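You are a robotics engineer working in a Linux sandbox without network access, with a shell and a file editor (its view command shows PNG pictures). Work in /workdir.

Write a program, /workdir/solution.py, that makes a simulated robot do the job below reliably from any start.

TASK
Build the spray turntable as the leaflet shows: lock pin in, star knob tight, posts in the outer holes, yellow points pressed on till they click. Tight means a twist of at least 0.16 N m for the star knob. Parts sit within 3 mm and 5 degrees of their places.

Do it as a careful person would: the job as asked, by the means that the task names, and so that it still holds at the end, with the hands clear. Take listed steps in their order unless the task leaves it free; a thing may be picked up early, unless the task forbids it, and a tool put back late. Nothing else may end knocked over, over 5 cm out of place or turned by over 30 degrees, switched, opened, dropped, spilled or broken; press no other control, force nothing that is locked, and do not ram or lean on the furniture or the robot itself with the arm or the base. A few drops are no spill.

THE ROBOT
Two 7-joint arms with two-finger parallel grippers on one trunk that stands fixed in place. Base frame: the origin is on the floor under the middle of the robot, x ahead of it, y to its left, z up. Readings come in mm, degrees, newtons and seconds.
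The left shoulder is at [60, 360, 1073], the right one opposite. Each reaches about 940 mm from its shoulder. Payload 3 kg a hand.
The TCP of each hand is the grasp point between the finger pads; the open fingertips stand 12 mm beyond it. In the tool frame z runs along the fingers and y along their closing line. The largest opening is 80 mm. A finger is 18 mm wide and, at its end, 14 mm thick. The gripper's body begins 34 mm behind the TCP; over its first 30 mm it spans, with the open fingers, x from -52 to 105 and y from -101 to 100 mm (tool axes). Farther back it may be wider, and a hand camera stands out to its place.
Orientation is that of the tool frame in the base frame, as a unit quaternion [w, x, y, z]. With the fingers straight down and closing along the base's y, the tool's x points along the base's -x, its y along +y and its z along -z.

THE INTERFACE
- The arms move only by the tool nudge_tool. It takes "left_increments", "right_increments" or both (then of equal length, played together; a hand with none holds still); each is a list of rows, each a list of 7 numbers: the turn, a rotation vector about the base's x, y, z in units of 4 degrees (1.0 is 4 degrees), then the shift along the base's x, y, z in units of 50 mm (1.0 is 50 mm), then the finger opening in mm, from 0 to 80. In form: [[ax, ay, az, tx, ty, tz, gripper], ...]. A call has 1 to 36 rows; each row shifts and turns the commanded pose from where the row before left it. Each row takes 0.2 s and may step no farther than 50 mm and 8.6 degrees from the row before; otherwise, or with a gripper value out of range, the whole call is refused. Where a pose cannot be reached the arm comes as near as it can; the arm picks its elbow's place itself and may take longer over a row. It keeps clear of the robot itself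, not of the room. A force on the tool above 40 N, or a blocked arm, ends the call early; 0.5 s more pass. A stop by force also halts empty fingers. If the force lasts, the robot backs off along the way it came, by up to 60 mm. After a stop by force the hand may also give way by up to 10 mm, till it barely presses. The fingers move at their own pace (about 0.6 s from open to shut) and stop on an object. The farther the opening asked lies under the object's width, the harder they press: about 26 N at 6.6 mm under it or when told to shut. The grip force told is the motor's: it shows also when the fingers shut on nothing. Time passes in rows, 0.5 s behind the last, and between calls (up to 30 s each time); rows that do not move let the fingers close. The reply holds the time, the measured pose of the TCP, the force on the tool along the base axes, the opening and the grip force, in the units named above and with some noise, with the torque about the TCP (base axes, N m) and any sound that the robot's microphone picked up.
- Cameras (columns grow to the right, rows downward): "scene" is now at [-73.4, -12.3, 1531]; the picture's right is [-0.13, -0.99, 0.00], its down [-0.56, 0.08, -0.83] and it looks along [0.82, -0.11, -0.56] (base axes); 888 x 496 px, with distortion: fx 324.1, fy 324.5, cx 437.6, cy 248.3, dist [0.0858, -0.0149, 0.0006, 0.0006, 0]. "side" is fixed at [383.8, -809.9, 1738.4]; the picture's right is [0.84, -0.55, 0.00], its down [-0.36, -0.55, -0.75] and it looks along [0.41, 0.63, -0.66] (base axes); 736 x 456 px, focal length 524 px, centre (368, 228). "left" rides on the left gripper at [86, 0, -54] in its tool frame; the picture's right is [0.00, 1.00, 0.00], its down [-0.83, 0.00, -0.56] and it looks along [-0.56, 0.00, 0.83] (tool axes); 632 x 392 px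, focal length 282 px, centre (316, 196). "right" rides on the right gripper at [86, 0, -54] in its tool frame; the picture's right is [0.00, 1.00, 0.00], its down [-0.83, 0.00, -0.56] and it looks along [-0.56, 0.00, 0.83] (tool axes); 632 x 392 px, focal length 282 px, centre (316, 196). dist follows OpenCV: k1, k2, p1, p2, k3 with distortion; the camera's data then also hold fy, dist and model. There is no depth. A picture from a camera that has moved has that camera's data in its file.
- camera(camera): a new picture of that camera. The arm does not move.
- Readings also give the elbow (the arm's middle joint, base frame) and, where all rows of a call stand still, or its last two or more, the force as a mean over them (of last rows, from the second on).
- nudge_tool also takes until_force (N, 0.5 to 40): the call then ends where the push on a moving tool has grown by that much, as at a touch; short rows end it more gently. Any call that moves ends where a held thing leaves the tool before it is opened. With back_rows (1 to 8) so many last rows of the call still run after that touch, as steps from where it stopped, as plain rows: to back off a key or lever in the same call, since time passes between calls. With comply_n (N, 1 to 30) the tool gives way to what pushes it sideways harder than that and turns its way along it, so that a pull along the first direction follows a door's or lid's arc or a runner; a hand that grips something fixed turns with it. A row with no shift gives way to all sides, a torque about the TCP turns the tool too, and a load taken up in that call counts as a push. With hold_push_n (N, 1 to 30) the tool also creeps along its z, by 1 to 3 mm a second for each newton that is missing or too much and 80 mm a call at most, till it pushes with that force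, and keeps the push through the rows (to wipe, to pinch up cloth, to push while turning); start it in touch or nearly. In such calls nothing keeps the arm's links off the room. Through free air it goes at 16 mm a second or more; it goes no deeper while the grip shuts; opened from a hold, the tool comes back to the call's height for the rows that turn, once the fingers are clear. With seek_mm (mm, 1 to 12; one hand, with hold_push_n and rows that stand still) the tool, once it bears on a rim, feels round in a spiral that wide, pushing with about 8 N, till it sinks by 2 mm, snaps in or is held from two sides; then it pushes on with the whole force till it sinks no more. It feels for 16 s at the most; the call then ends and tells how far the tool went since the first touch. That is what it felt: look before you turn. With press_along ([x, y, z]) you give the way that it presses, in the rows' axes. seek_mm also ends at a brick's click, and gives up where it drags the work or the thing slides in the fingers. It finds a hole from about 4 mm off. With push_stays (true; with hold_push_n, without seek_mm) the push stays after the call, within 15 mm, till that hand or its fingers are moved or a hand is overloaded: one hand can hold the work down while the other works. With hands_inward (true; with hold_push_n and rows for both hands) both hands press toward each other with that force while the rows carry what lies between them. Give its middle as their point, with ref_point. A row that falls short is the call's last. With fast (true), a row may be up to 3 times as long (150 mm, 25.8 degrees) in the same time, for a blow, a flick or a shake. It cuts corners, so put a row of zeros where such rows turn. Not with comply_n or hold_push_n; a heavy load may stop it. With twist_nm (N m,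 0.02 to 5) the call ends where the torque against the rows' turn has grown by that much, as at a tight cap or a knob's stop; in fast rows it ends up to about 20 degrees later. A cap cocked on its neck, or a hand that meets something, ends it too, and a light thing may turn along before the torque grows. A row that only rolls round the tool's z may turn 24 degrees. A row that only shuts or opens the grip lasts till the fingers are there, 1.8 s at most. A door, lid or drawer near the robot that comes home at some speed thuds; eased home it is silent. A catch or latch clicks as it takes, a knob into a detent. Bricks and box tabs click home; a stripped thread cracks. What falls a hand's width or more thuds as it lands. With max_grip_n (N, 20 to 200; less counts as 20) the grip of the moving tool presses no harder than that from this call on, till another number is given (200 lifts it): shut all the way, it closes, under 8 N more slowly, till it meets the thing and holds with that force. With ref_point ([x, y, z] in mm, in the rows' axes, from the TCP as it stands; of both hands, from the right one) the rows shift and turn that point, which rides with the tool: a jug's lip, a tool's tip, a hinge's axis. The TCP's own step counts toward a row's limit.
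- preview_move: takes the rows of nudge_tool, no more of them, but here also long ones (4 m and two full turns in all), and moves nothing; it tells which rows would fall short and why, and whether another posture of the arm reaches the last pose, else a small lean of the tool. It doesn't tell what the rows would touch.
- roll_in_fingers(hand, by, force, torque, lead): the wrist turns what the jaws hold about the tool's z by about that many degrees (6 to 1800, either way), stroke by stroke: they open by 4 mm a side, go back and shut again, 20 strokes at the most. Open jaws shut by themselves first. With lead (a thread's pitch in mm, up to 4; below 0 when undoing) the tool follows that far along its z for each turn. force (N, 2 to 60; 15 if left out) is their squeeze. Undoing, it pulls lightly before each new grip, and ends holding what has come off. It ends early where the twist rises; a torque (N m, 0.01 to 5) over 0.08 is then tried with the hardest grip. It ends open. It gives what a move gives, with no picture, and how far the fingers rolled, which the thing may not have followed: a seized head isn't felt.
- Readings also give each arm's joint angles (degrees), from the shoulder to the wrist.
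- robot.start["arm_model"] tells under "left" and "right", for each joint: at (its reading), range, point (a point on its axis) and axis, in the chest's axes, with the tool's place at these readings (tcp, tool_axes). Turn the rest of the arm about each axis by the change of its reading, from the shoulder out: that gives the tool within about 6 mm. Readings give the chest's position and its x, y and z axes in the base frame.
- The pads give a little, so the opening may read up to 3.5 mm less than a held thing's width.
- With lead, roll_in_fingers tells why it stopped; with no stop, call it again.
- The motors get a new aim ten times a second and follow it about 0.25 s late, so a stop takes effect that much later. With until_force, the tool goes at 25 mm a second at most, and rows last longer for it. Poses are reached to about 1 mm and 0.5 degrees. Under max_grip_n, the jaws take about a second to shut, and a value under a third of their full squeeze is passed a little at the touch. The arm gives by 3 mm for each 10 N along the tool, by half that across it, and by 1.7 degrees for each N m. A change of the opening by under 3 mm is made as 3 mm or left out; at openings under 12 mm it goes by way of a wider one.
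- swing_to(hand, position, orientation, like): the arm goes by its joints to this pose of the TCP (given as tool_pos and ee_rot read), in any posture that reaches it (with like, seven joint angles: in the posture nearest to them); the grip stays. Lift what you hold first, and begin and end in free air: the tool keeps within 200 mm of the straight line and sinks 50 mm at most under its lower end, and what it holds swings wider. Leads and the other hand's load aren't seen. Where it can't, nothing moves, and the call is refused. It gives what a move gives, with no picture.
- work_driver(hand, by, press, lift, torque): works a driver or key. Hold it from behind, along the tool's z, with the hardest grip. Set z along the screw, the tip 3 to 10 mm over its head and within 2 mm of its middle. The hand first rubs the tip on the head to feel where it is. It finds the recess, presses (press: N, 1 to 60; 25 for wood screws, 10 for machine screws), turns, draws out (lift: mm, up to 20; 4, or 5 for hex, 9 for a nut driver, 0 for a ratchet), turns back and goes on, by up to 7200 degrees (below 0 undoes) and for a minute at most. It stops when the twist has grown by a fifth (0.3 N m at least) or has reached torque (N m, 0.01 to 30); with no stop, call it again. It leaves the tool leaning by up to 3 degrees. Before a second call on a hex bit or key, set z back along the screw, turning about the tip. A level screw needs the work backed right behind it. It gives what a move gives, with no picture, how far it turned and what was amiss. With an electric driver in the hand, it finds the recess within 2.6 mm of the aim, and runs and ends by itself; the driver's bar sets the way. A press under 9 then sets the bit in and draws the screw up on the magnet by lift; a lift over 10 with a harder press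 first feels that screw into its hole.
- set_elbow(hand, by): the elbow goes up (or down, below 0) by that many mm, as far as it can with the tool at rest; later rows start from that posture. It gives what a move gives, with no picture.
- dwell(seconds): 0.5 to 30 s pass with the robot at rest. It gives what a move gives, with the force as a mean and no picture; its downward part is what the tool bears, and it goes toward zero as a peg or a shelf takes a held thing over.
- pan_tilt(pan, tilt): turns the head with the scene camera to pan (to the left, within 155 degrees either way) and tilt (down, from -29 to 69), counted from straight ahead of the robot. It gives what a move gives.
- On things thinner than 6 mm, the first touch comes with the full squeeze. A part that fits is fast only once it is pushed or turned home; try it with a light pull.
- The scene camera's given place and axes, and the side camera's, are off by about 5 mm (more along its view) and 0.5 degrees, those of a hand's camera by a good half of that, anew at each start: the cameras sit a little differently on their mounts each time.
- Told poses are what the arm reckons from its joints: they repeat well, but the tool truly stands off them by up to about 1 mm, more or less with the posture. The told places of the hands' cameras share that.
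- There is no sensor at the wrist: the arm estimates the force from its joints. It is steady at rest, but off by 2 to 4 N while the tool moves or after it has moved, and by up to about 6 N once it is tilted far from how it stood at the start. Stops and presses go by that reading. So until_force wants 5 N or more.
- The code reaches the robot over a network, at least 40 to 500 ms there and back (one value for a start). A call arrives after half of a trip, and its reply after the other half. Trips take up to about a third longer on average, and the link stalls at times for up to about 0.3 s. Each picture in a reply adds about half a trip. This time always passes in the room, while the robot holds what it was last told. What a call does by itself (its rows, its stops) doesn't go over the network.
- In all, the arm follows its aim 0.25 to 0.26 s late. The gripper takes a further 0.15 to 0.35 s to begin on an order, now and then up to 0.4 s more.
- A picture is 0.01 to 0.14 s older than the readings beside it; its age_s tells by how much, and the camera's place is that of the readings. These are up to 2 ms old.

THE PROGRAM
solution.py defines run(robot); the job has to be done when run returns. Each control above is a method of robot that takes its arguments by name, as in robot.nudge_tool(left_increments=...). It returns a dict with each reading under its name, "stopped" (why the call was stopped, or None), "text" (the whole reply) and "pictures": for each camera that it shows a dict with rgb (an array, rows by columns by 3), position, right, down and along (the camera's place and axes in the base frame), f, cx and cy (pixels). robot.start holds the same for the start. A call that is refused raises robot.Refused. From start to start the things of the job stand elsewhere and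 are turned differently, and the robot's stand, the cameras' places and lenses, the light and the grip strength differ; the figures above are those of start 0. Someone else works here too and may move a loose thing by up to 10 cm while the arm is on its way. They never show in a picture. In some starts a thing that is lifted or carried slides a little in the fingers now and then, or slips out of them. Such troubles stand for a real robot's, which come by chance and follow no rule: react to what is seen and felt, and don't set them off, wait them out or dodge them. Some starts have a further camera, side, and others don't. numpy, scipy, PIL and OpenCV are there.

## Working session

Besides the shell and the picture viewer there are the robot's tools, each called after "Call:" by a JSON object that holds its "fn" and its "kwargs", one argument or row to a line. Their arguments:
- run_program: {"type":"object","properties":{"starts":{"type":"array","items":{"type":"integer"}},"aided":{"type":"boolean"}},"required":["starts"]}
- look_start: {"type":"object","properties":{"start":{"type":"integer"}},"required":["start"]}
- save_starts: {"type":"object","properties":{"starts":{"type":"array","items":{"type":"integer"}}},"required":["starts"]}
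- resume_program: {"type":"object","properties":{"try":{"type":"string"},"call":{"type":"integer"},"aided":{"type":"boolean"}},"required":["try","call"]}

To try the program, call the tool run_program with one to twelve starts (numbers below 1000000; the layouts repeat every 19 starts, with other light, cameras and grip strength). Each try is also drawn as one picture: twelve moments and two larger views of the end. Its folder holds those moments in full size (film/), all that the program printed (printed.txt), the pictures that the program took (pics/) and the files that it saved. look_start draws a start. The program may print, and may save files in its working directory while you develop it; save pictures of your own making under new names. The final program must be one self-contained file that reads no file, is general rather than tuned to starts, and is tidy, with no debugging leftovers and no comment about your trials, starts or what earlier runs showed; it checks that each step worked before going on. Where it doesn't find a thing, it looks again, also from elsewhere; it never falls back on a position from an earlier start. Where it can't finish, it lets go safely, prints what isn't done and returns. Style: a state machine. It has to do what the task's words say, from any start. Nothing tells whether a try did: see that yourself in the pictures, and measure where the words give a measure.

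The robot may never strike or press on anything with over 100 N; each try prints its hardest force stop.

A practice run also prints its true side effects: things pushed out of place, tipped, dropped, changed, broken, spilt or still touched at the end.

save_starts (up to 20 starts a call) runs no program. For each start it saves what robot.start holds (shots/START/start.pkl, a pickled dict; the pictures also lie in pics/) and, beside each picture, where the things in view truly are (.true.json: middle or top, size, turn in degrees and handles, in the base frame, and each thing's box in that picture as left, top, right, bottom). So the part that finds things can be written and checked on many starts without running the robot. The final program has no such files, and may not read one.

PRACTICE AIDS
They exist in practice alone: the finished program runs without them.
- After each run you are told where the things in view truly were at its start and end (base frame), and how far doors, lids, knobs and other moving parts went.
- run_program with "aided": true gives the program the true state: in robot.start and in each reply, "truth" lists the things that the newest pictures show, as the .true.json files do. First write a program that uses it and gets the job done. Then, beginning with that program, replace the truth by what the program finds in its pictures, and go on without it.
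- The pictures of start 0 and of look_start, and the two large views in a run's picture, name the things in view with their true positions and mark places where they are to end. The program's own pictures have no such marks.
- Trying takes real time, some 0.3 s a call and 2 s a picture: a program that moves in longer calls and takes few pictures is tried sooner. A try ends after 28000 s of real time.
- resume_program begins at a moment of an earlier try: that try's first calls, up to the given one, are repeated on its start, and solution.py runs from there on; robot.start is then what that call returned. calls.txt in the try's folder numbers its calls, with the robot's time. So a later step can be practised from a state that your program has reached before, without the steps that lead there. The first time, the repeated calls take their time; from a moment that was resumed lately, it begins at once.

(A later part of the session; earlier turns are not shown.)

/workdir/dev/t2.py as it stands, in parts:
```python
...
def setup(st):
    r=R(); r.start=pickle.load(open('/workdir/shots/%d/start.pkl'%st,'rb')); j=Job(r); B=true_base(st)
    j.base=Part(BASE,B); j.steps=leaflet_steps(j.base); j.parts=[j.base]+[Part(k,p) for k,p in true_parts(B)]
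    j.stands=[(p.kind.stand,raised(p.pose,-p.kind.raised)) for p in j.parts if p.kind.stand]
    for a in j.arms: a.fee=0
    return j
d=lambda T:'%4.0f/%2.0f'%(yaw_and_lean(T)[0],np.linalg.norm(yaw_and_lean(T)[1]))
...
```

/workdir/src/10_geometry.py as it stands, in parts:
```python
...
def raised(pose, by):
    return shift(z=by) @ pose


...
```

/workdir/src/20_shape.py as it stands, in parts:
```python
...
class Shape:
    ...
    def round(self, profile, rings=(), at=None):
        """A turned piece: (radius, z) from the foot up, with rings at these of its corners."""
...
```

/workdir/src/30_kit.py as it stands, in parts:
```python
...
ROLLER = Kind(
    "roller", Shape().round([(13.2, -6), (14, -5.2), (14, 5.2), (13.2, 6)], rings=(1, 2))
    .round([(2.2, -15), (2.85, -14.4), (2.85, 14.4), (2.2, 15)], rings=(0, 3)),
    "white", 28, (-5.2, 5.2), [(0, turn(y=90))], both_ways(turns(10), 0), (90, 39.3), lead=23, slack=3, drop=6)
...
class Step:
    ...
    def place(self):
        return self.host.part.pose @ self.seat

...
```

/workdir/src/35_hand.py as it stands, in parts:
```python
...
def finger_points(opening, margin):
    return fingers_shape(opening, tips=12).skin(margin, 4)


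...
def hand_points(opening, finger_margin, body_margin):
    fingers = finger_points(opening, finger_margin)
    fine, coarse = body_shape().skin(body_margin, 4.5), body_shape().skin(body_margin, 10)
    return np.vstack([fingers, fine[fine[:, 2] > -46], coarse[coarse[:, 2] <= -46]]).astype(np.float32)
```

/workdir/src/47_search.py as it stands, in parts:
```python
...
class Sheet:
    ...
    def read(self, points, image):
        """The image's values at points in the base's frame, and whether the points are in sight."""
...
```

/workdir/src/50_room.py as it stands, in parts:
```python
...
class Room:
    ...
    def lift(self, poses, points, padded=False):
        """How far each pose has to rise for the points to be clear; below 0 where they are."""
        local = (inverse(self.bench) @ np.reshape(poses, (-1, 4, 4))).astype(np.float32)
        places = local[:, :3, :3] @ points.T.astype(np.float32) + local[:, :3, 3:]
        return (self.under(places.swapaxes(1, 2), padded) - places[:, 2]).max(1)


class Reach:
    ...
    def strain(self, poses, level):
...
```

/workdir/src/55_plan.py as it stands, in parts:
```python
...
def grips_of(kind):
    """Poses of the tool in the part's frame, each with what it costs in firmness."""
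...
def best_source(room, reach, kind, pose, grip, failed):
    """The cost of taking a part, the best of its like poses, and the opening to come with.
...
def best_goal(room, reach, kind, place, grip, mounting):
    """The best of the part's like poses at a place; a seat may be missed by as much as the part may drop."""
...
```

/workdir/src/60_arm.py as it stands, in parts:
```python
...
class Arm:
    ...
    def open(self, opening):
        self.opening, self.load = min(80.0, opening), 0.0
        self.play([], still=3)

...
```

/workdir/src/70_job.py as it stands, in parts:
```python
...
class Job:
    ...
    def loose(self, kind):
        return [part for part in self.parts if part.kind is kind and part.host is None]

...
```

```bash
cd /workdir && cat src/70_job.py
```

```text
# ----------------------------------------------------------------------------
# The job, as a state machine: each state is a method that returns the next one
# ----------------------------------------------------------------------------

class GiveUp(Exception):
    """The job cannot be finished."""


class Job:
    MOST_TRIES, MOST_KNOCKS, MOST_TROUBLES = 14, 4, 40
    SEEN = 0.28

    def __init__(self, robot):
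        self.robot = robot
        self.arms = [Arm(robot, "left"), Arm(robot, "right")]
        self.parts, self.stands, self.steps = [], [], leaflet_steps(None)
        self.arm = self.base = None
        self.step = self.part = self.move = None
        self.held = None  # the held part's pose in the tool
        self.seat = self.goal = None  # as the hand's camera last showed them
        self.spot = None  # where trouble last arose
        self.grasps = []  # poses of the tool tried for this step
        self.surveys = self.inspections = self.troubles = self.knocks = 0

    def run(self):
        state = self.find_base
        while state:
            try:
                state = state()
            except (Trouble, self.robot.Refused) as trouble:
                print(f"{state.__name__}: {trouble}")
                self.troubles += 1
                if self.troubles > self.MOST_TROUBLES + 3:
                    break
                state = self.finish if self.troubles > self.MOST_TROUBLES or not self.arm else self.recover
            except GiveUp as reason:
                print(f"giving up: {reason}")
                state = self.finish
        left = [step.name for step in self.steps if step.part is None]
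        print("not done: " + "; ".join(left) if left else "the turntable is built")

    # --- what is known of the bench ------------------------------------------

    def things(self, but=()):
        parts = [(part.kind.shape, part.pose) for part in self.parts if part not in but]
        return [(LEAFLET, self.base.pose)] + self.stands + parts

    def room(self, but=()):
        return Room(self.base.pose, self.things(but))

    def loose(self, kind):
        return [part for part in self.parts if part.kind is kind and part.host is None]

    def missing(self, kind):
        return sum(step.kind is kind and step.part is None for step in self.steps) - len(self.loose(kind))

    def mount(self, step, part, place):
        """Counts a step as done; place is its seat as seen together with the part."""
        turned = 0 if part.kind.is_round else yaw_of(inverse(place) @ part.pose)
        part.host, part.local, step.part = step.host.part, step.home @ turn(z=turned), part
        self.grasps = []

    def sight_host(self, views, host, cargo=()):
        """The host's pose as these pictures show it, or None; its own turn is kept."""
        around = self.things([host, self.part]) + list(cargo)
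        starts = grid() if host is self.base or host.kind.is_round else grid(rz=(-1.5, 0, 1.5))
        pose, share = refine(views, host.kind.shape, host.pose, (1, 1, 0.1, 0.01, 0.01, 1), around, starts=starts)
        if share < self.SEEN or gap(pose, host.pose) > 8:
            return None
        if host is not self.base and not host.kind.is_round:
            host.local = host.local @ turn(z=wrap(yaw_of(pose) - yaw_of(host.pose)))
        return pose

    def sight_held(self, view):
        """Updates the held part's pose in the tool; False if it is not seen there."""
        kind, pose = self.part.kind, view.tool @ self.held
        found, share = refine([view], kind.shape, pose, (0.5, 0.5, 0.5, 0.2, 1, 0.2), (), view.tool, (4,) + FINE)
        near, far = grid((-4, 0, 4), z=(-4, 0, 4), ry=(-8, 0, 8)), grid((-8, 0, 8), z=(-6, 0, 6), ry=range(-40, 41, 10))
        for starts, enough in ((near, 0.7), (far, 0.45)):
            if share < enough:
                slid = refine([view], kind.shape, pose, (5, 0.5, 5, 0.5, 10, 0.5), (), view.tool, starts=starts)
                found, share = slid if slid[1] > 1.15 * share else (found, share)
        if share > self.SEEN:
            self.held = inverse(view.tool) @ found
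        return share > self.SEEN

    # --- ways of the arms ----------------------------------------------------

    def park(self, arm):
        spot = arm.reach.shoulder + (330, 0.2 * arm.reach.shoulder[1], 240)
        pose = shift(*spot) @ leaning(heading(spot - arm.reach.shoulder), (0, 0))
        if gap(arm.aim, pose) > 30 and self.base:
            arm.travel(self.room(), pose)
        elif gap(arm.aim, pose) > 30:
            arm.glide(raised(pose, max(arm.aim[2, 3] - pose[2, 3], 0)), 30.0)
        if arm.is_wound_up():
            arm.unwind()

    def look_at(self, arm, target, yaw, distance, opening=80):
        if arm.is_wound_up():
            self.park(arm)
        room = self.room()
        pose, _ = viewpoints(arm.reach, room, target, yaw, distance)
        arm.travel(room, pose, opening)
        arm.play([], still=1)
        return arm.look()

    def look_around(self, target, yaws, distance):
        """Pictures of a point from these yaws, counted from the base's, by the arm that has it easiest."""
        room, yaw = self.room(), yaw_of(self.base.pose)
        self.use(min(self.arms, key=lambda arm: arm.fee - (arm is self.arm) / 2 + viewpoints(
            arm.reach, room, target, heading(target - arm.reach.shoulder), distance)[1]))
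        return [self.look_at(self.arm, target, yaw + other, distance) for other in yaws]

    def use(self, arm):
        """Makes way for an arm, and before its first work finds how its camera sits."""
        if arm is not self.arm:
            self.park(self.arms[1 - self.arms.index(arm)])
            self.arm = arm
        if arm.is_wound_up():
            self.park(arm)
        if arm.mount is None:
            target = carry(self.base.pose, 25 * UP)
            out = heading(target - arm.reach.shoulder)
            plan = ((0, 320, 80), (65, 240, 80), (0, 230, 30), (-65, 240, 55))
            shots = [(self.look_at(arm, target, out + yaw, far, opening), arm.width) for yaw, far, opening in plan]
            mount, pose, share = calibrate(shots, self.base.pose)
            if share < self.SEEN:
                raise Trouble("the hand's camera does not show the base where it was expected")
            if all(other.mount is None for other in self.arms):
                self.base.local = pose
            arm.mount, arm.fee = mount, 0.0

    # --- states: finding -----------------------------------------------------

    def find_base(self):
        def pictures():
            yield self.robot.start["pictures"]
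            for arm in self.arms:
                self.park(arm)
            for pan, tilt in itertools.product((0, -40, 40, -80, 80), (35, 55)):
                self.robot.pan_tilt(pan=pan, tilt=tilt)
                yield self.robot.camera(camera="scene")["pictures"]

        for some in pictures():
            pose = spot_base([View(picture) for picture in some.values()])
            if pose is not None:
                self.base = Part(BASE, pose)
                self.parts, self.steps = [self.base], leaflet_steps(self.base)
                return self.survey
        raise GiveUp("the blue base is nowhere in view")

    def survey(self):
        """Looks for the loose parts: round the spot of the last trouble, else over the whole board."""
        sway = (0, 25, -25, 45, -45)[self.surveys % 5]
        self.surveys += 1
        spot, self.spot, self.part = self.spot, None, None
        views = [] if spot is None else self.look_around(spot, (sway / 2 - 55, sway / 2, sway / 2 + 55), 250)
        for side in (1, -1) if spot is None else ():
            spots = [(50, 320, -20), (-30, 310, 0), (0, 230, 25)] + [(0, 70, -30), (-40, 70, 40)] * (self.surveys > 1)
            for x, y, yaw in spots:
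                views += self.look_around(carry(self.base.pose, (x, y * side, 10)), [yaw * side + sway], 280)
        self.recognise(views)
        lost = any(self.missing(kind) for kind in KINDS)
        return self.survey if lost and (spot is not None or self.surveys == 1) else self.choose

    def recognise(self, views):
        """Brings the list of loose parts up to date."""
        before = [part for part in self.parts if part is not self.base and part.host is None]
        search = Search(views, self.base.pose, self.things(before))
        for part in before:
            found = search.confirm(part.kind, part.pose) if search.shows(part.middle) else Find(1.0, part.pose)
            if found:
                part.local = found.pose
                search.accept(part.kind, found)
            else:
                self.parts.remove(part)
        for kind in KINDS:
            finds = []
            if self.missing(kind) and self.step and self.step.kind is kind and self.step.part is None:
                finds = [found for found in [search.confirm(kind, self.step.final, free=True)] if found]
                for found in finds:
                    search.accept(kind, found)
            for found in finds + search.find(kind, self.missing(kind) - len(finds)):
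                self.parts.append(Part(kind, found.pose))
                stand = raised(found.pose, -kind.raised)
                if found.on_stand and all(gap(stand, other) > 15 for _, other in self.stands):
                    self.stands.append((kind.stand, stand))

    def choose(self):
        """Takes the next step of the leaflet and plans a move for it."""
        self.part = self.held = None
        self.step = step = next((step for step in self.steps if step.part is None), None)
        if step is None:
            return self.inspect
        step.tries, self.knocks = step.tries + 1, 0
        if step.tries > self.MOST_TRIES:
            raise GiveUp(f"{step.name} did not work in {self.MOST_TRIES} tries")
        options = []
        for part in self.loose(step.kind):
            planner = Planner(self.arms, self.room([part]), part.kind, self.grasps)
            to_secure = step.kind in (KNOB, CONE) and not step.secured
            if not to_secure and step.holds(part.pose, 2.5):
                self.mount(step, part, step.final)
                return self.choose
            if to_secure and step.holds(part.pose, 11):
                self.part, self.move = part, planner.direct(part.pose, part.pose, True)
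                return self.approach if self.move.arm else self.survey
            in_the_way = gap(part.pose, self.base.pose) < BASE_RADIUS + 20
            options.append((planner.direct(part.pose, step.place, True).cost - 30 * in_the_way, part, planner))
        for _, self.part, planner in sorted(options, key=lambda option: option[0]):
            self.move = planner.to_seat(self.part.pose, step.place)
            if self.move.arm:
                return self.approach
        return self.drag if options else self.survey

    # --- states: bringing a part to its seat -----------------------------------

    def approach(self):
        """Looks at the part once more from just above it."""
        arm, part, move = self.move.arm, self.part, self.move
        self.use(arm)
        part.local, self.seat = move.source, self.step.place
        if move.mounting and part.kind is PLATTER:
            arm.travel(self.room(), raised(move.goal @ move.grip, part.kind.lead + 10), move.opening)
            host = self.sight_host([arm.look()], self.base, [(part.kind.shape, part.pose)])
            self.seat = self.seat if host is None else host @ self.step.seat
        arm.travel(self.room(), raised(part.pose @ move.grip, LOOK_FROM), move.opening)
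        pose, share = refine([arm.look()], part.kind.shape, part.pose, LEVEL, self.things([part]),
                             starts=grid((-3, 0, 3), (-3, 0, 3)))
        if share < self.SEEN + 0.07:
            raise Trouble(f"the {part.kind.name} is not where it was")
        part.local = pose
        return self.grasp

    def grasp(self):
        arm, part = self.arm, self.part
        tool = part.pose @ self.move.grip
        self.grasps.append(tool)
        arm.settle(raised(tool, arm.aim[2, 3] - tool[2, 3]), 0.7)
        for force in (9, 12):
            if not arm.glide(raised(tool, 0.5), 4.0, until_force=force):
                break
        if arm.tool[2, 3] - tool[2, 3] > 3.5:
            raise Trouble("the fingers met something on the way down")
        arm.settle(raised(tool, max(arm.aim[2, 3] - tool[2, 3] - 0.5, 0)), 0.5)
        arm.shut(part.kind.width)
        self.held = inverse(self.move.grip)
        if part.kind in (KNOB, CONE) and self.step.holds(part.pose, 11):
            return self.tighten if part.kind is KNOB else self.click
        return self.carry

    def carry(self):
        arm, kind = self.arm, self.part.kind
        cargo = carry(self.held, kind.shape.skin(10, 6))
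        arm.glide(raised(arm.aim, 12), 4.0)
        arm.travel(self.room([self.part]), self.move.goal @ inverse(self.held), cargo=cargo)
        return self.align if self.move.mounting else self.set_down

    def align(self):
        """Sees the part in the fingers and its seat in one picture, and brings the one over the other."""
        arm, kind, step, move = self.arm, self.part.kind, self.step, self.move
        for _ in range(4):
            view = arm.look()
            if not self.sight_held(view):
                raise Trouble(f"the {kind.name} is not seen in the fingers")
            slid = move.grip @ self.held
            if np.linalg.norm(slid[:3, 3]) > 4 or np.linalg.norm(rotation_between(SAME, slid)) > 6:
                move.grip = inverse(self.held)
                cost, move.goal = best_goal(self.room([self.part]), arm.reach, kind, step.place, move.grip, True)
                if cost >= OUT_OF_REACH:
                    raise Trouble(f"the {kind.name} has slid too far in the fingers")
                return self.carry
            relative, host = inverse(step.place) @ move.goal, None
            if kind is not PLATTER:
                host = self.sight_host([view], step.host.part, [(kind.shape, view.tool @ self.held)])
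            self.seat = self.seat if host is None else host @ step.seat
            self.goal = self.seat @ relative
            over = raised(self.goal, self.seat[2, 3] + kind.lead + 6 - self.goal[2, 3]) @ inverse(self.held)
            if gap(arm.tool, over) < 3 and np.linalg.norm(rotation_between(arm.tool, over)) < 3:
                across = (0, -1.2, 1.2, -2.2, 2.2)[self.knocks] * unit(over[:3, 0] * (1, 1, 0))
                arm.settle(shift(*across) @ over)
                return self.insert
            arm.settle(raised(over, 4), 0.7)
        raise Trouble(f"the {kind.name} does not come to rest over its seat")

    def insert(self):
        """Lowers the part until it touches; where that is too early, feels for the way in."""
        arm, kind = self.arm, self.part.kind
        level = (self.goal @ inverse(self.held))[2, 3]
        drop = self.goal[2, 3] - self.seat[2, 3]
        for force, beyond in ((8, 3), (13, 5)):
            arm.glide(raised(arm.aim, level - arm.aim[2, 3] - beyond * (drop < 0.5)), 1.6, until_force=force)
            short = arm.tool[2, 3] - level
            if short < kind.slack or abs(short + drop - kind.lead) < 2.5:
                break
        if short > kind.slack or kind.catches:
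            arm.play([], still=3, hold_push_n=10, seek_mm=4, press_along=[0, 0, -1])
        self.sight_held(arm.look())
        short = (arm.tool @ self.held)[2, 3] - self.goal[2, 3]
        if short + drop < kind.drop + kind.slack + 1:
            return {KNOB: self.tighten, CONE: self.click}.get(kind, self.release)
        print(f"the {kind.name} stopped {short:.1f} mm short of its seat")
        arm.glide(raised(arm.aim, max(kind.lead + 10 - drop - short, 5)), 5.0)
        self.knocks += 1
        if self.knocks > self.MOST_KNOCKS:
            raise Trouble(f"the {kind.name} does not go home")
        return self.align

    def tighten(self):
        """Screws the knob down, stroke by stroke, until it resists with well over the twist asked for."""
        arm, room = self.arm, self.room([self.part])
        knob, grip = arm.aim @ self.held, inverse(self.held)
        to_go = 360 * (knob[2, 3] - self.step.final[2, 3]) / THREAD_PITCH
        angles = np.arange(-240, 121, 10)
        tools = np.array([nudged(knob, 0, 0, 0, angle) @ grip for angle in angles])
        easy = stand_costs(room, arm.reach, tools, KNOB.width + OPEN_BY, 0) < OUT_OF_REACH
        low = max([angle for angle in angles[~easy] if angle < 0], default=-250) + 10
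        high = min([angle for angle in angles[~easy] if angle > 0], default=130) - 10
        high = max(high, 0) // STROKE * STROKE
        low = max(-STROKE * max(-low // STROKE, 1), high - 240)
        angle = turned = 0.0

        def way(start, end, sink):
            along = np.linspace(start, end, math.ceil(abs(end - start) / (6 if sink else 8.4)) + 1)[1:]
            return [nudged(knob, 0, 0, -THREAD_PITCH / 360 * (turned + sink * (start - a)), a) @ grip for a in along]

        for _ in range(120):
            stop = arm.play(way(angle, min(low, angle - 20), 1), still=1, twist_nm=0.35)
            reached = angle - 130 + wrap(yaw_of(arm.tool @ self.held) - yaw_of(knob) - angle + 130)
            turned += angle - reached
            loaded = arm.reading("wrist_torque")[2]
            arm.open(KNOB.width + OPEN_BY)
            twisting = arm.reading("wrist_torque")[2] - loaded
            print(f"stroke to {reached:.0f}, turned {turned:.0f} of {to_go:.0f}, twist {twisting:.2f}, {stop}")
            if stop and angle - reached < 25 and twisting > 0.28:
                print(f"the knob holds against {twisting:.2f} N m")
                self.step.secured = turned > to_go - 900
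                return self.release
            if turned > to_go + 1200:
                break
            angle = reached + (high + 10 - reached) // STROKE * STROKE
            arm.play(way(reached, angle, 0), still=1)
            arm.shut(KNOB.width)
        raise Trouble("the knob does not get tight")

    def click(self):
        """Presses the point on until it snaps."""
        arm = self.arm
        arm.play([], still=2)
        rest = arm.reading("contact_force")[2]
        for _ in range(16):
            arm.glide(raised(arm.aim, -2), still=2)
            self.step.secured = arm.heard("snap")
            if self.step.secured or arm.reading("contact_force")[2] - rest > 31:
                break
        arm.glide(arm.tool, 4.0)
        if not self.step.secured:
            print("the point did not click")
        return self.release

    def set_down(self):
        arm = self.arm
        planned = self.held
        self.sight_held(arm.look())
        tool = self.move.goal @ inverse(self.held)
        if self.room([self.part]).lift(tool, hand_points(round(arm.width), 0, 3))[0] > 0:
            tool = self.move.goal @ inverse(planned)
        arm.settle(raised(tool, 14), 1.0)
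        arm.glide(raised(tool, -4), 1.6, until_force=7)
        self.move.goal = arm.tool @ self.held
        return self.release

    def release(self):
        arm, part = self.arm, self.part
        part.local = self.move.goal
        if arm.load:
            arm.open(arm.width + LET_GO_BY + 1)
        self.held = None
        arm.glide(raised(arm.aim, 15), 5.0)
        arm.glide(raised(arm.aim, LOOK_FROM - 20), still=2)
        if self.move.mounting:
            return self.verify
        self.spot = part.middle
        return self.survey

    def verify(self):
        """Checks in a picture that the part sits in its seat."""
        part, step = self.part, self.step
        views = [self.arm.look()]
        host = self.sight_host(views, step.host.part, [(part.kind.shape, step.final)])
        place = step.final if host is None else host @ step.home
        around = [(shape, place @ inverse(step.final) @ pose) for shape, pose in self.things([part])]
        pose, share = refine(views, part.kind.shape, place, (0.3, 0.3, 2, 1, 1, 3), around, place,
                             starts=part.kind.doubts if part.kind is KNOB else grid())
        part.local = step.final @ inverse(place) @ pose
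        print(f"{step.name}: off by {(part.pose - step.final)[:3, 3].round(1)}, share {share:.2f}")
        if share < self.SEEN + 0.07 or not step.holds(part.pose, 2.5) or part.kind in (KNOB, CONE) and not step.secured:
            self.parts.remove(part)
            raise Trouble(f"the {part.kind.name} is not seen to be home")
        self.mount(step, part, step.final)
        return self.choose

    # --- states: trouble and the end -------------------------------------------

    def recover(self):
        """Frees the hand after trouble, and has the bench looked at again."""
        arm, part = self.arm, self.part
        on_thread = part is not None and part.kind is KNOB and self.held is not None and self.step.holds(
            arm.tool @ self.held, 9)
        if arm.load and not on_thread:
            return self.put_away
        if part is not None:
            self.spot = part.middle if self.held is None else arm.tool[:3, 3]
            self.spot = np.r_[self.spot[:2], self.base.pose[2, 3] + 20]
            if self.held is not None and part in self.parts:
                self.parts.remove(part)
        self.part = self.held = None
        if arm.opening == 0:
            arm.open(arm.width + LET_GO_BY)
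        arm.glide(raised(arm.aim, 40), 6.0, until_force=15)
        return self.survey

    def put_away(self):
        """Plans to lay a held part on the board, as it should lie if the hand can do that."""
        arm, kind, room = self.arm, self.part.kind, self.room([self.part])
        grip, now = inverse(self.held), arm.tool @ self.held
        now[:3, 3] = 0
        as_it_is = raised(now, -carry(now, kind.shape.corners())[:, 2].min())
        options = []
        for penalty, rests in ((0, kind.rests[:1]), (8, [as_it_is]), (16, [raised(as_it_is, 6)])):
            for place in free_places(room, kind, rests):
                cost, goal = best_goal(room, arm.reach, kind, place, grip, False)
                options.append((cost + penalty, goal))
        goal = min(options, key=lambda option: option[0], default=(0, arm.tool @ self.held))[1]
        self.move = Move(0.0, arm, grip, None, goal, mounting=False)
        return self.carry

    def drag(self):
        """Draws a part that no grasp suits into the open, under the tips of the shut fingers."""
        part = self.part
        arm, start, end = Planner(self.arms, self.room([part]), part.kind).drag(part.pose)
        print(f"no grasp suits the {part.kind.name} as it lies")
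        self.spot = part.middle
        if arm:
            self.use(arm)
            arm.travel(self.room(), raised(start, 15), 0)
            arm.settle(raised(start, 8), 0.7)
            arm.glide(raised(start, -4), 1.0, until_force=6)
            arm.glide(raised(end, arm.aim[2, 3] - end[2, 3] - 1.5), 3.0, until_force=15)
            arm.glide(raised(arm.aim, 30), 6.0)
        return self.survey

    def inspect(self):
        """Looks the finished turntable over; a part that is not in its seat is looked for and put on again."""
        self.inspections += 1
        views = self.look_around(carry(self.base.pose, 90 * UP), (-50, 0, 50), 290)
        for step in self.steps if self.inspections < 3 else ():
            if step.kind in (POST, CONE):
                pose, share = refine(views, step.kind.shape, step.final, (2, 2, 1, 1, 1, 1), self.things([step.part]))
                print(f"inspect {step.name}: {(pose - step.final)[:3, 3].round(1)} {share:.2f}")
                if share < self.SEEN or not alike(step.kind, pose, step.final, 5, 6):
                    print(f"{step.name}: it is not seen there any more")
                    for undone in [step] + [other for other in self.steps if other.host is step]:
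                        undone.part.local, undone.part.host, undone.part = undone.part.pose, None, None
                    self.step = step
                    return self.survey
        return self.finish

    def finish(self):
        """Lets go of anything still held, on whatever lies under it, and draws the hands back."""
        for arm in self.arms:
            if arm.load:
                arm.load = 0.0
                arm.glide(raised(arm.aim, self.base.pose[2, 3] - arm.aim[2, 3]), 3.0, until_force=8)
            if arm.opening == 0:
                arm.open(arm.width + LET_GO_BY)
            self.park(arm)


def run(robot):
    Job(robot).run()
```

```bash
cd /workdir && cat dev/t2.py dev/lib.py dev/log.sh dev/ed.py dev/t8.py
```

```text
exec(open('/workdir/dev/lib.py').read())
class R: pass
def setup(st):
    r=R(); r.start=pickle.load(open('/workdir/shots/%d/start.pkl'%st,'rb')); j=Job(r); B=true_base(st)
    j.base=Part(BASE,B); j.steps=leaflet_steps(j.base); j.parts=[j.base]+[Part(k,p) for k,p in true_parts(B)]
    j.stands=[(p.kind.stand,raised(p.pose,-p.kind.raised)) for p in j.parts if p.kind.stand]
    for a in j.arms: a.fee=0
    return j
d=lambda T:'%4.0f/%2.0f'%(yaw_and_lean(T)[0],np.linalg.norm(yaw_and_lean(T)[1]))
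if __name__=='__main__' and 'NORUN' not in globals():
  for st in map(int,sys.argv[1:]):
    j=setup(st); print('start',st)
    while any(s.part is None for s in j.steps):
        t0=time.time(); r=j.choose(); m=j.move
        if r!=j.approach: print(j.step.name,r.__name__); break
        print('  %-26s %-5s %4.1f'%(j.step.name,m.arm.name,m.cost),m.grip[:3,3].round(1),d(m.source@m.grip),'->',d(m.goal@m.grip),'' if m.mounting else 'DETOUR %s'%carry(inverse(j.base.pose),m.goal[:3,3]),'drop %.0f'%(m.goal-j.step.place)[2,3] if m.mounting else '','%.1fs'%(time.time()-t0))
        j.part.local=m.goal
        if m.mounting: j.mount(j.step,j.part,j.step.final)
import pickle,sys,glob,json,time,os
for f in sorted(glob.glob('/workdir/src/*.py')): exec(compile(open(f).read(),f,'exec'))
np.set_printoptions(precision=2,suppress=True,linewidth=170)
def overlay(view, items, sc=4, pad=15, rot=True, crop=True, colours=None):
    im=cv2.resize(view.rgb[:,:,::-1].astype(np.uint8),None,fx=sc,fy=sc,interpolation=cv2.INTER_CUBIC)
    allp=[np.zeros((0,2))]
    for i,(shape,pose) in enumerate(items):
        _,px,_=visible_edges(view,shape,inverse(view.pose)@pose,limit=5000)
        allp.append(px)
        for p in px[::1 if sc>2 else 2]:
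            q=np.round((p+0.5)*sc-0.5).astype(int); im[q[1],q[0]:q[0]+(2 if sc>2 else 1)]=colours[i] if colours else (0,255,0)
    allp=np.vstack(allp)
    if len(allp) and crop:
        lo=(np.maximum(allp.min(0)-pad,0)*sc).astype(int); hi=((allp.max(0)+pad)*sc).astype(int)
        im=im[lo[1]:hi[1],lo[0]:hi[0]]
    return np.ascontiguousarray(im[::-1,::-1]) if rot else im
def sheet(name,ims,W=1800):
    rows=[];cur=[];w=0
    for i in ims:
        if i.shape[1]>W: i=i[:,:W]
        if w+i.shape[1]>W and cur: rows.append(cur);cur=[];w=0
        cur.append(i);w+=i.shape[1]
    rows.append(cur);out=[]
    for r in rows:
        H=max(i.shape[0] for i in r); m=np.hstack([np.pad(i,((0,H-i.shape[0]),(0,0),(0,0))) for i in r]); out.append(m)
    W=max(m.shape[1] for m in out)
    cv2.imwrite(f'/workdir/pics/{name}.png',np.vstack([np.pad(m,((0,0),(0,W-m.shape[1]),(0,0))) for m in out]))
LAYOUT={1:(605,-35),4:(605,-35),0:(755,-85),5:(755,-85),8:(755,-85),11:(755,-35),13:(755,-35),6:(705,-85),15:(705,-85),18:(705,-85),12:(705,-35),7:(655,-85),17:(655,-85),16:(655,15),3:(605,15),9:(605,-85),10:(605,-135),14:(605,-135)}
def true_base(start):
    k=start%19
    return shift(296.8,-558.3,976)@turn(z=-45) if k==2 else shift(*LAYOUT[k],976)
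def true_parts(B):
    L=[(ROLLER,shift(-80,y,14)@turn(y=90)) for y in (211,269,327,385)]
    L+=[(BUSHING,shift(-10,385)),(PLATTER,shift(125,315)),(PIN,shift(-10,200,1)),(LONG_ARM,shift(50,-395)),(SHORT_ARM,shift(15,-335)),(WASHER,shift(-10,327,7)),(KNOB,shift(-10,262)@turn(z=90))]
    L+=[(POST,shift(-85+56*i,-275,1)) for i in range(4)]+[(CONE,shift(-85+56*i,-212)) for i in range(4)]
    return [(k,B@p) for k,p in L]
def loadv(f):
    d=pickle.load(open(f,'rb')); p=dict(d['pic']); p['rgb']=cv2.imdecode(p['rgb'],1); v=View(p,d['mount']); v.tool=v.told@inverse(CAMERA)
    v.blind.add(fingers_shape(d['width']-1,tips=10),inverse(v.pose)@v.tool,edges=False); return v,d
def show(v,sc=1): return cv2.resize(np.ascontiguousarray(v.rgb[::-1,::-1,::-1]).astype(np.uint8),None,fx=sc,fy=sc,interpolation=cv2.INTER_CUBIC)
#!/bin/bash
# log.sh run [pattern-from] [lines] ; S=1 keeps the sight lines
F="^      pic\|stroke to\|^    base \[\|^$"; [ -z "$S" ] && F="$F\|sight_\|^      approach q\|^      verify q\|\] carry\|\] release\|\] verify"
awk -v p="${2:-.}" '$0~p{f=1} f' runs/$1/printed.txt | grep -v "$F" | sed -e "s/the commanded pose now lies.*got//; s/the commanded pose is now the measured one//; s/the force on the tool changed by as much as was asked/TOUCH/; s/it sank and bears again, or is held from two sides/SANK/; s/the torque grew by the amount asked/TWIST/; s/stopped in //; s/\['hold_push_n', 'seek_mm', 'press_along'\]/SEEK/; s/\['until_force'\]//; s/tool went since the first touch//; s/ mounting True//; s/  */ /g" | cut -c1-190 | head -${3:-60}
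def edit(p, pairs):
    p='/workdir/'+p; s=open(p).read()
    for a,b in pairs:
        assert s.count(a)==1,(p,a,s.count(a))
        s=s.replace(a,b)
    open(p,'w').write(s)
def cut(p, start, end, new):
    p='/workdir/'+p; s=open(p).read(); i=s.index(start); j=s.index(end,i) if end else len(s)
    open(p,'w').write(s[:i]+new+s[j:])
# t8.py RUN Uindex... : replay surveys offline
exec(open('/workdir/dev/lib.py').read())
_t=open('/workdir/dev/tail.py').read(); exec(_t[_t.index('def _load'):_t.index('def run(robot)')])
class R_: pass
def survey_views(R,n0):
    marks=sorted(int(os.path.basename(f)[1:-4]) for f in glob.glob(R+'[su]*.pkl')); n1=min([m for m in marks if m>n0]+[99999])
    fs=sorted((int(os.path.basename(f)[1:-4]),f) for f in glob.glob(R+'v*.pkl'))
    vs=[loadv(f) for n,f in fs if n0<n<=n1]
    return [(v,d) for v,d in vs if d['mount'] is not None and d['state']=='survey'],n1
def job_at(R,f):
    st=int(R.rstrip('/').split('start')[1]); r=R_(); r.start=pickle.load(open('/workdir/shots/%d/start.pkl'%(st%19),'rb')); j=Job(r); _load(j,f); return j
def report(j,TP,old=()):
    bad=[]
    for p in j.parts:
        if p is j.base or p.host is not None: continue
        if not any(k is p.kind and alike(k,p.pose,q,4.5,12) for k,q in TP): bad.append('%s%s %s lean %.0f'%('' if p in old else 'NEW ',p.kind.name,carry(inverse(j.base.pose),p.middle).round(),lean_of(p.pose)))
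    return 'missing %s wrong %s'%([k.name for k in KINDS if j.missing(k)],bad)
if __name__=='__main__' and 'NORUN' not in globals():
    R='runs/'+sys.argv[1]+'/'; st=int(sys.argv[1].split('start')[1]); TB=true_base(st); TP=true_parts(TB)+[(PLATTER,TB@shift(z=48))]
    first=min(glob.glob(R+'s*.pkl'),key=lambda f:int(os.path.basename(f)[1:-4]))
    verbose=os.environ.get('V')
    for a in sys.argv[2:]:
        fresh=a.endswith('f'); n0=int(a.rstrip('f')); vs,n1=survey_views(R,n0)
        if n0==0: j=job_at(R,first); j.parts=[j.base]; j.stands=[]; j.step=None
        else:
            j=job_at(R,R+'u%03d.pkl'%n0); j.parts=[p for p in j.parts if p is j.base or p.host]
            if fresh: j.stands=[]
            else:
                j.parts+=[Part(k,p) for k,p in true_parts(TB) if k not in (ROLLER,BUSHING,PLATTER)]
                j.stands=[(p.kind.stand,raised(p.pose,-p.kind.raised)) for p in j.parts if p.kind.stand]
        old=list(j.parts); DEBUG.clear(); DEBUG2.clear(); t0=time.time(); j.recognise([v for v,d in vs])
        print(a,len(vs),'views %.0fs'%(time.time()-t0),report(j,TP,old),'dropped',[p.kind.name for p in old if p not in j.parts])
        print('    ',' '.join('%s %.2f'%(n[:5],f.score) for n,_,f in DEBUG))
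        if verbose:
            for e in DEBUG2:
                if e[0] in verbose.split(','): print('       ',*e)
```

```bash
cd /workdir && cat > /tmp/a.py <<'EOF'
NORUN=1
exec(open('/workdir/dev/t2.py').read())
j=setup(11)
step=j.steps[0]
for part in j.loose(ROLLER)[:4]:
    room=j.room([part])
    for arm in j.arms[:1]:
        out=[]
        for cost,grip in grips_of(ROLLER)[:40]:
            s=best_source(room,arm.reach,ROLLER,part.pose,grip,())
            g=best_goal(room,arm.reach,ROLLER,step.place,grip,True)
            out.append((round(cost,1),round(s[0],1),round(g[0],1)))
        print(out[:20])
grip=grips_of(ROLLER)[0][1]
print(grip)
poses=step.place@np.array(ROLLER.spins)
print(room.lift(poses@grip,finger_points(28,0.5)).round(1))
print(arm.reach.strain(poses@grip,976).round(1))
EOF
python3 /tmp/a.py
```

```text
[(0.0, np.float64(0.5), np.float64(146.7)), (0.1, np.float64(2.2), np.float64(87.0)), (0.1, np.float64(2.2), np.float64(87.5)), (0.2, np.float64(103.5), np.float64(55.8)), (0.2, np.float64(103.5), np.float64(56.3)), (0.3, np.float64(105.0), np.float64(54.3)), (0.3, np.float64(105.6), np.float64(54.8)), (0.4, np.float64(107.0), np.float64(55.2)), (0.4, np.float64(107.6), np.float64(55.6)), (0.5, np.float64(124.3), np.float64(57.5)), (0.5, np.float64(124.9), np.float64(58.0)), (0.6, np.float64(155.0), np.float64(74.3)), (0.6, np.float64(155.5), np.float64(74.7)), (0.7, np.float64(139.5), np.float64(105.2)), (0.7, np.float64(139.9), np.float64(105.4)), (0.8, np.float64(0.0), np.float64(125.8)), (0.8, np.float64(142.1), np.float64(121.2)), (0.8, np.float64(141.9), np.float64(121.4)), (0.8, np.float64(0.5), np.float64(85.9)), (0.8, np.float64(1.2), np.float64(86.4))]
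[(0.0, np.float64(0.5), np.float64(146.7)), (0.1, np.float64(2.2), np.float64(87.0)), (0.1, np.float64(2.2), np.float64(87.5)), (0.2, np.float64(103.5), np.float64(55.8)), (0.2, np.float64(103.5), np.float64(56.3)), (0.3, np.float64(105.0), np.float64(54.3)), (0.3, np.float64(105.4), np.float64(54.8)), (0.4, np.float64(107.0), np.float64(55.2)), (0.4, np.float64(107.7), np.float64(55.6)), (0.5, np.float64(129.9), np.float64(57.5)), (0.5, np.float64(130.5), np.float64(58.0)), (0.6, np.float64(162.1), np.float64(74.3)), (0.6, np.float64(162.6), np.float64(74.7)), (0.7, np.float64(151.1), np.float64(105.2)), (0.7, np.float64(151.5), np.float64(105.4)), (0.8, np.float64(0.0), np.float64(125.8)), (0.8, np.float64(147.2), np.float64(121.2)), (0.8, np.float64(147.2), np.float64(121.4)), (0.8, np.float64(0.5), np.float64(85.9)), (0.8, np.float64(0.5), np.float64(86.4))]
[(0.0, np.float64(0.5), np.float64(146.7)), (0.1, np.float64(2.2), np.float64(87.0)), (0.1, np.float64(2.2), np.float64(87.5)), (0.2, np.float64(103.5), np.float64(55.8)), (0.2, np.float64(103.5), np.float64(56.3)), (0.3, np.float64(105.0), np.float64(54.3)), (0.3, np.float64(105.1), np.float64(54.8)), (0.4, np.float64(107.0), np.float64(55.2)), (0.4, np.float64(107.9), np.float64(55.6)), (0.5, np.float64(135.9), np.float64(57.5)), (0.5, np.float64(136.6), np.float64(58.0)), (0.6, np.float64(170.3), np.float64(74.3)), (0.6, np.float64(170.9), np.float64(74.7)), (0.7, np.float64(164.8), np.float64(105.2)), (0.7, np.float64(165.3), np.float64(105.4)), (0.8, np.float64(0.0), np.float64(125.8)), (0.8, np.float64(160.1), np.float64(121.2)), (0.8, np.float64(160.2), np.float64(121.4)), (0.8, np.float64(0.5), np.float64(85.9)), (0.8, np.float64(0.5), np.float64(86.4))]
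[(0.0, np.float64(0.5), np.float64(146.7)), (0.1, np.float64(2.2), np.float64(87.0)), (0.1, np.float64(2.2), np.float64(87.5)), (0.2, np.float64(103.5), np.float64(55.8)), (0.2, np.float64(103.5), np.float64(56.3)), (0.3, np.float64(105.0), np.float64(54.3)), (0.3, np.float64(105.1), np.float64(54.8)), (0.4, np.float64(107.0), np.float64(55.2)), (0.4, np.float64(108.2), np.float64(55.6)), (0.5, np.float64(139.8), np.float64(57.5)), (0.5, np.float64(141.0), np.float64(58.0)), (0.6, np.float64(179.0), np.float64(74.3)), (0.6, np.float64(179.9), np.float64(74.7)), (0.7, np.float64(165.5), np.float64(105.2)), (0.7, np.float64(164.3), np.float64(105.4)), (0.8, np.float64(0.0), np.float64(125.8)), (0.8, np.float64(174.0), np.float64(121.2)), (0.8, np.float64(176.1), np.float64(121.4)), (0.8, np.float64(0.5), np.float64(85.9)), (0.8, np.float64(1.0), np.float64(86.4))]
[[-0.  0. -1.  0.]
 [ 0.  1.  0.  0.]
 [ 1.  0. -0.  0.]
 [ 0.  0.  0.  1.]]
[18.5 25.  49.2 53.7 61.2 57.2 61.1 54.5 50.6 41.  39.1 37.8 38.1 38.7 33.3 29.6 25.1 23.4 -3.5 23.4 25.1 29.6 33.3 38.7 38.1 37.8 39.1 41.  50.6 54.5 61.1 57.2 61.2
 53.7 49.2 25.  -3.5 23.4 25.1 29.6 33.3 38.7 38.1 37.8 39.1 41.  50.6 54.5 61.1 57.2 61.2 53.7 49.2 25.  18.5 25.  49.2 53.7 61.2 57.2 61.1 54.5 50.6 41.  39.1 37.8
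 38.1 38.7 33.3 29.6 25.1 23.4]
[450.2 425.1 395.5 362.3 326.8 289.9 252.7 216.  180.4 146.1 113.3  81.9  67.3  62.5  70.8  82.7  98.  116.3 137.3 160.9 186.  211.8 237.4 262.  284.6 304.4 320.7 332.8
 340.4 343.3 348.6 384.3 412.5 432.9 445.6 451.1 136.7 160.4 185.4 211.2 236.8 261.4 284.  303.7 319.9 331.8 339.1 341.6 346.6 381.9 409.8 429.8 442.3 447.6 446.5 421.4
 391.8 358.8 323.5 286.9 250.  213.7 178.4 144.5 112.   80.8  66.5  61.8  70.2  82.1  97.4 115.7]
```

```bash
cd /workdir && cat > /tmp/a.py <<'EOF'
NORUN=1
exec(open('/workdir/dev/t2.py').read())
j=setup(11)
step=j.steps[0]
part=j.loose(ROLLER)[0]
room=j.room([part])
for arm in j.arms:
  print(arm.name)
  for cost,grip in grips_of(ROLLER):
    s=best_source(room,arm.reach,ROLLER,part.pose,grip,())
    g=best_goal(room,arm.reach,ROLLER,step.place,grip,True)
    if g[0]<62:
        t=g[1]@grip
        print('%.1f %.1f %.1f'%(cost,s[0],g[0]), grip[:3,3].round(1), d(t), 'drop %.1f'%(g[1]-step.place)[2,3],'strain %.1f %.1f'%(arm.reach.strain(t,976)[0],arm.reach.strain(raised(t,38),976)[0]), 'lift closed %.1f open %.1f'%(room.lift(t,finger_points(28,0.5))[0],room.lift(t,hand_points(37,0.5,2.5))[0]))
EOF
python3 /tmp/a.py
```

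```text
left
0.2 103.5 55.8 [0. 0. 0.]    2/22 drop 4.0 strain 3.7 4.3 lift closed -0.3 open 15.5
0.2 103.5 56.3 [0. 0. 0.] -178/22 drop 4.0 strain 4.2 4.8 lift closed -0.3 open 40.7
0.3 105.0 54.3 [0. 0. 0.]    0/30 drop 0.0 strain 3.9 4.3 lift closed -0.4 open 18.7
0.3 105.6 54.8 [0. 0. 0.] -180/30 drop 0.0 strain 4.5 4.8 lift closed -0.4 open 54.5
0.4 107.0 55.2 [0. 0. 0.]    0/40 drop 0.0 strain 5.1 5.2 lift closed -0.3 open 44.0
0.4 107.6 55.6 [0. 0. 0.] -180/40 drop 0.0 strain 5.6 5.6 lift closed -0.3 open 65.5
0.5 124.3 57.5 [0. 0. 0.]    0/50 drop 0.0 strain 7.5 7.5 lift closed -0.7 open 57.6
0.5 124.9 58.0 [0. 0. 0.] -180/50 drop 0.0 strain 8.0 8.0 lift closed -0.7 open 77.0
0.9 2.0 54.7 [2.8 0.  1. ]    2/22 drop 1.0 strain 3.6 4.2 lift closed -0.0 open 16.1
0.9 2.7 55.3 [ 2.8  0.  -1. ] -178/22 drop 1.0 strain 4.1 4.7 lift closed -0.0 open 39.7
1.1 4.7 54.2 [2.6 0.  1.5]    0/30 drop 0.0 strain 3.9 4.2 lift closed -3.0 open 24.5
1.1 5.3 54.8 [ 2.6  0.  -1.5] -180/30 drop 0.0 strain 4.4 4.8 lift closed -3.0 open 51.6
1.1 57.0 55.1 [2.3 0.  1.9]    0/40 drop 0.0 strain 5.1 5.1 lift closed -2.6 open 18.5
1.1 7.3 55.6 [ 2.3  0.  -1.9] -180/40 drop 0.0 strain 5.5 5.6 lift closed -2.6 open 60.6
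1.2 79.5 57.5 [1.9 0.  2.3]    0/50 drop 0.0 strain 7.5 7.5 lift closed -2.6 open 43.8
1.2 80.0 58.0 [ 1.9  0.  -2.3] -180/50 drop 0.0 strain 8.0 8.0 lift closed -2.6 open 71.7
1.6 1.5 54.3 [5.2 0.  1.9]    2/22 drop 0.0 strain 3.5 4.1 lift closed -1.3 open 14.7
1.6 2.2 54.9 [ 5.2  0.  -1.9] -178/22 drop 0.0 strain 4.0 4.6 lift closed -1.3 open 38.1
1.7 4.1 54.4 [ 4.8  0.  -2.7] -177/31 drop 0.0 strain 4.0 4.2 lift closed -0.4 open 47.4
1.8 3.5 53.9 [4.8 0.  2.8]    3/31 drop 0.0 strain 3.5 3.7 lift closed -0.4 open 21.4
1.9 57.0 55.1 [4.2 0.  3.5]    0/40 drop 0.0 strain 5.1 5.1 lift closed -4.5 open 33.8
1.9 6.1 55.6 [ 4.2  0.  -3.5] -180/40 drop 0.0 strain 5.5 5.6 lift closed -4.5 open 58.3
2.1 78.4 58.0 [ 3.5  0.  -4.2] -180/50 drop 0.0 strain 8.0 8.0 lift closed -4.2 open 69.7
2.2 77.9 57.5 [3.5 0.  4.2]    0/50 drop 0.0 strain 7.5 7.5 lift closed -4.2 open 60.0
5.4 76.8 58.0 [ 5.1  0.  -6.1] -180/50 drop 0.0 strain 8.0 8.0 lift closed -5.8 open 64.7
5.6 5.6 55.6 [ 6.1  0.  -5.1] -180/40 drop 0.0 strain 5.5 5.6 lift closed -6.4 open 53.8
5.7 76.3 57.5 [5.1 0.  6.1]    0/50 drop 0.0 strain 7.5 7.5 lift closed -5.8 open 58.4
6.0 57.0 55.1 [6.1 0.  5.1]    0/40 drop 0.0 strain 5.0 5.1 lift closed -6.4 open 31.9
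6.6 3.6 54.4 [ 6.9  0.  -4. ] -177/31 drop 0.0 strain 4.0 4.2 lift closed -2.5 open 45.2
7.0 3.5 53.9 [6.9 0.  4. ]    3/31 drop 0.0 strain 3.5 3.6 lift closed -2.5 open 19.0
8.6 2.2 54.8 [ 7.5  0.  -2.7] -178/22 drop 0.0 strain 4.0 4.6 lift closed -3.7 open 35.8
9.1 1.5 54.3 [7.5 0.  2.7]    2/22 drop 0.0 strain 3.5 4.1 lift closed -3.7 open 12.4
right
0.1 67.0 55.0 [0. 0. 0.]   -1/14 drop 3.0 strain 2.8 54.5 lift closed -0.3 open 8.8
0.1 67.4 55.6 [0. 0. 0.]  179/14 drop 3.0 strain 3.4 55.1 lift closed -0.3 open 30.8
0.2 104.2 52.5 [0. 0. 0.]    0/20 drop 0.0 strain 2.1 2.5 lift closed -1.0 open 20.7
0.2 104.6 53.1 [0. 0. 0.] -180/20 drop 0.0 strain 2.7 3.1 lift closed -1.0 open 44.7
0.3 105.1 53.0 [0. 0. 0.]    0/30 drop 0.0 strain 3.0 3.0 lift closed -0.4 open 18.7
0.3 105.5 53.6 [0. 0. 0.] -180/30 drop 0.0 strain 3.6 3.6 lift closed -0.4 open 54.5
0.4 107.1 55.0 [0. 0. 0.]    0/40 drop 0.0 strain 5.0 5.0 lift closed -0.3 open 44.0
0.4 107.4 55.6 [0. 0. 0.] -180/40 drop 0.0 strain 5.6 5.6 lift closed -0.3 open 65.5
0.5 109.6 57.5 [0. 0. 0.]    0/50 drop 0.0 strain 7.5 7.5 lift closed -0.7 open 57.6
0.5 109.9 58.0 [0. 0. 0.] -180/50 drop 0.0 strain 8.0 8.0 lift closed -0.7 open 77.0
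0.8 67.3 54.0 [3.  0.  0.5]   -1/14 drop 0.0 strain 2.7 53.7 lift closed -0.2 open 8.9
0.8 67.7 54.6 [ 3.   0.  -0.5]  179/14 drop 0.0 strain 3.3 54.3 lift closed -0.2 open 30.5
0.9 3.2 52.5 [2.8 0.  1. ]    0/20 drop 0.0 strain 2.1 2.5 lift closed -3.8 open 18.2
0.9 3.6 53.1 [ 2.8  0.  -1. ] -180/20 drop 0.0 strain 2.7 3.1 lift closed -3.8 open 40.7
1.1 4.8 53.0 [2.6 0.  1.5]    0/30 drop 0.0 strain 3.0 3.0 lift closed -3.0 open 24.5
1.1 5.2 53.6 [ 2.6  0.  -1.5] -180/30 drop 0.0 strain 3.6 3.6 lift closed -3.0 open 51.6
1.1 57.1 55.0 [2.3 0.  1.9]    0/40 drop 0.0 strain 5.0 5.0 lift closed -2.6 open 18.5
1.1 7.1 55.6 [ 2.3  0.  -1.9] -180/40 drop 0.0 strain 5.6 5.6 lift closed -2.6 open 60.6
1.2 59.6 57.5 [1.9 0.  2.3]    0/50 drop 0.0 strain 7.5 7.5 lift closed -2.6 open 43.8
1.2 9.6 58.0 [ 1.9  0.  -2.3] -180/50 drop 0.0 strain 8.0 8.0 lift closed -2.6 open 71.7
1.5 6.2 54.0 [5.4 0.  1. ]   -1/14 drop 0.0 strain 2.7 53.7 lift closed -2.6 open 6.4
1.5 6.6 54.6 [ 5.4  0.  -1. ]  179/14 drop 0.0 strain 3.3 54.3 lift closed -2.6 open 28.1
1.6 2.7 52.3 [5.2 0.  1.9]   -2/22 drop 0.0 strain 1.9 2.1 lift closed -1.3 open 14.7
1.6 3.1 52.9 [ 5.2  0.  -1.9]  178/22 drop 0.0 strain 2.5 2.7 lift closed -1.3 open 38.1
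1.7 4.0 53.6 [ 4.8  0.  -2.7] -180/30 drop 0.0 strain 3.6 3.6 lift closed -5.2 open 47.4
1.8 3.6 53.0 [4.8 0.  2.8]    0/30 drop 0.0 strain 3.0 3.0 lift closed -5.2 open 22.6
1.9 57.1 55.0 [4.2 0.  3.5]    0/40 drop 0.0 strain 5.0 5.0 lift closed -4.5 open 33.8
1.9 5.9 55.6 [ 4.2  0.  -3.5] -180/40 drop 0.0 strain 5.6 5.6 lift closed -4.5 open 58.3
2.1 9.6 58.0 [ 3.5  0.  -4.2] -180/50 drop 0.0 strain 8.0 8.0 lift closed -4.2 open 69.7
2.2 59.6 57.5 [3.5 0.  4.2]    0/50 drop 0.0 strain 7.5 7.5 lift closed -4.2 open 60.0
5.4 8.4 58.0 [ 5.1  0.  -6.1] -180/50 drop 0.0 strain 8.0 8.0 lift closed -5.8 open 64.7
5.6 5.4 55.6 [ 6.1  0.  -5.1] -180/40 drop 0.0 strain 5.6 5.6 lift closed -6.4 open 53.8
5.7 59.6 57.5 [5.1 0.  6.1]    0/50 drop 0.0 strain 7.5 7.5 lift closed -5.8 open 58.4
6.0 57.1 55.0 [6.1 0.  5.1]    0/40 drop 0.0 strain 5.0 5.0 lift closed -6.4 open 31.9
6.6 3.5 53.6 [ 6.9  0.  -4. ] -180/30 drop 0.0 strain 3.6 3.6 lift closed -7.4 open 45.3
7.0 3.6 53.0 [6.9 0.  4. ]    0/30 drop 0.0 strain 3.0 3.0 lift closed -7.4 open 20.1
8.6 3.1 52.9 [ 7.5  0.  -2.7]  178/22 drop 0.0 strain 2.5 2.7 lift closed -3.7 open 35.8
9.1 2.6 52.3 [7.5 0.  2.7]   -2/22 drop 0.0 strain 1.9 2.1 lift closed -3.7 open 12.4
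11.1 2.9 54.0 [7.9 0.  1.4]   -1/14 drop 0.0 strain 2.7 53.7 lift closed -5.0 open 4.0
11.1 3.4 54.6 [ 7.9  0.  -1.4]  179/14 drop 0.0 strain 3.3 54.3 lift closed -5.0 open 25.6
```

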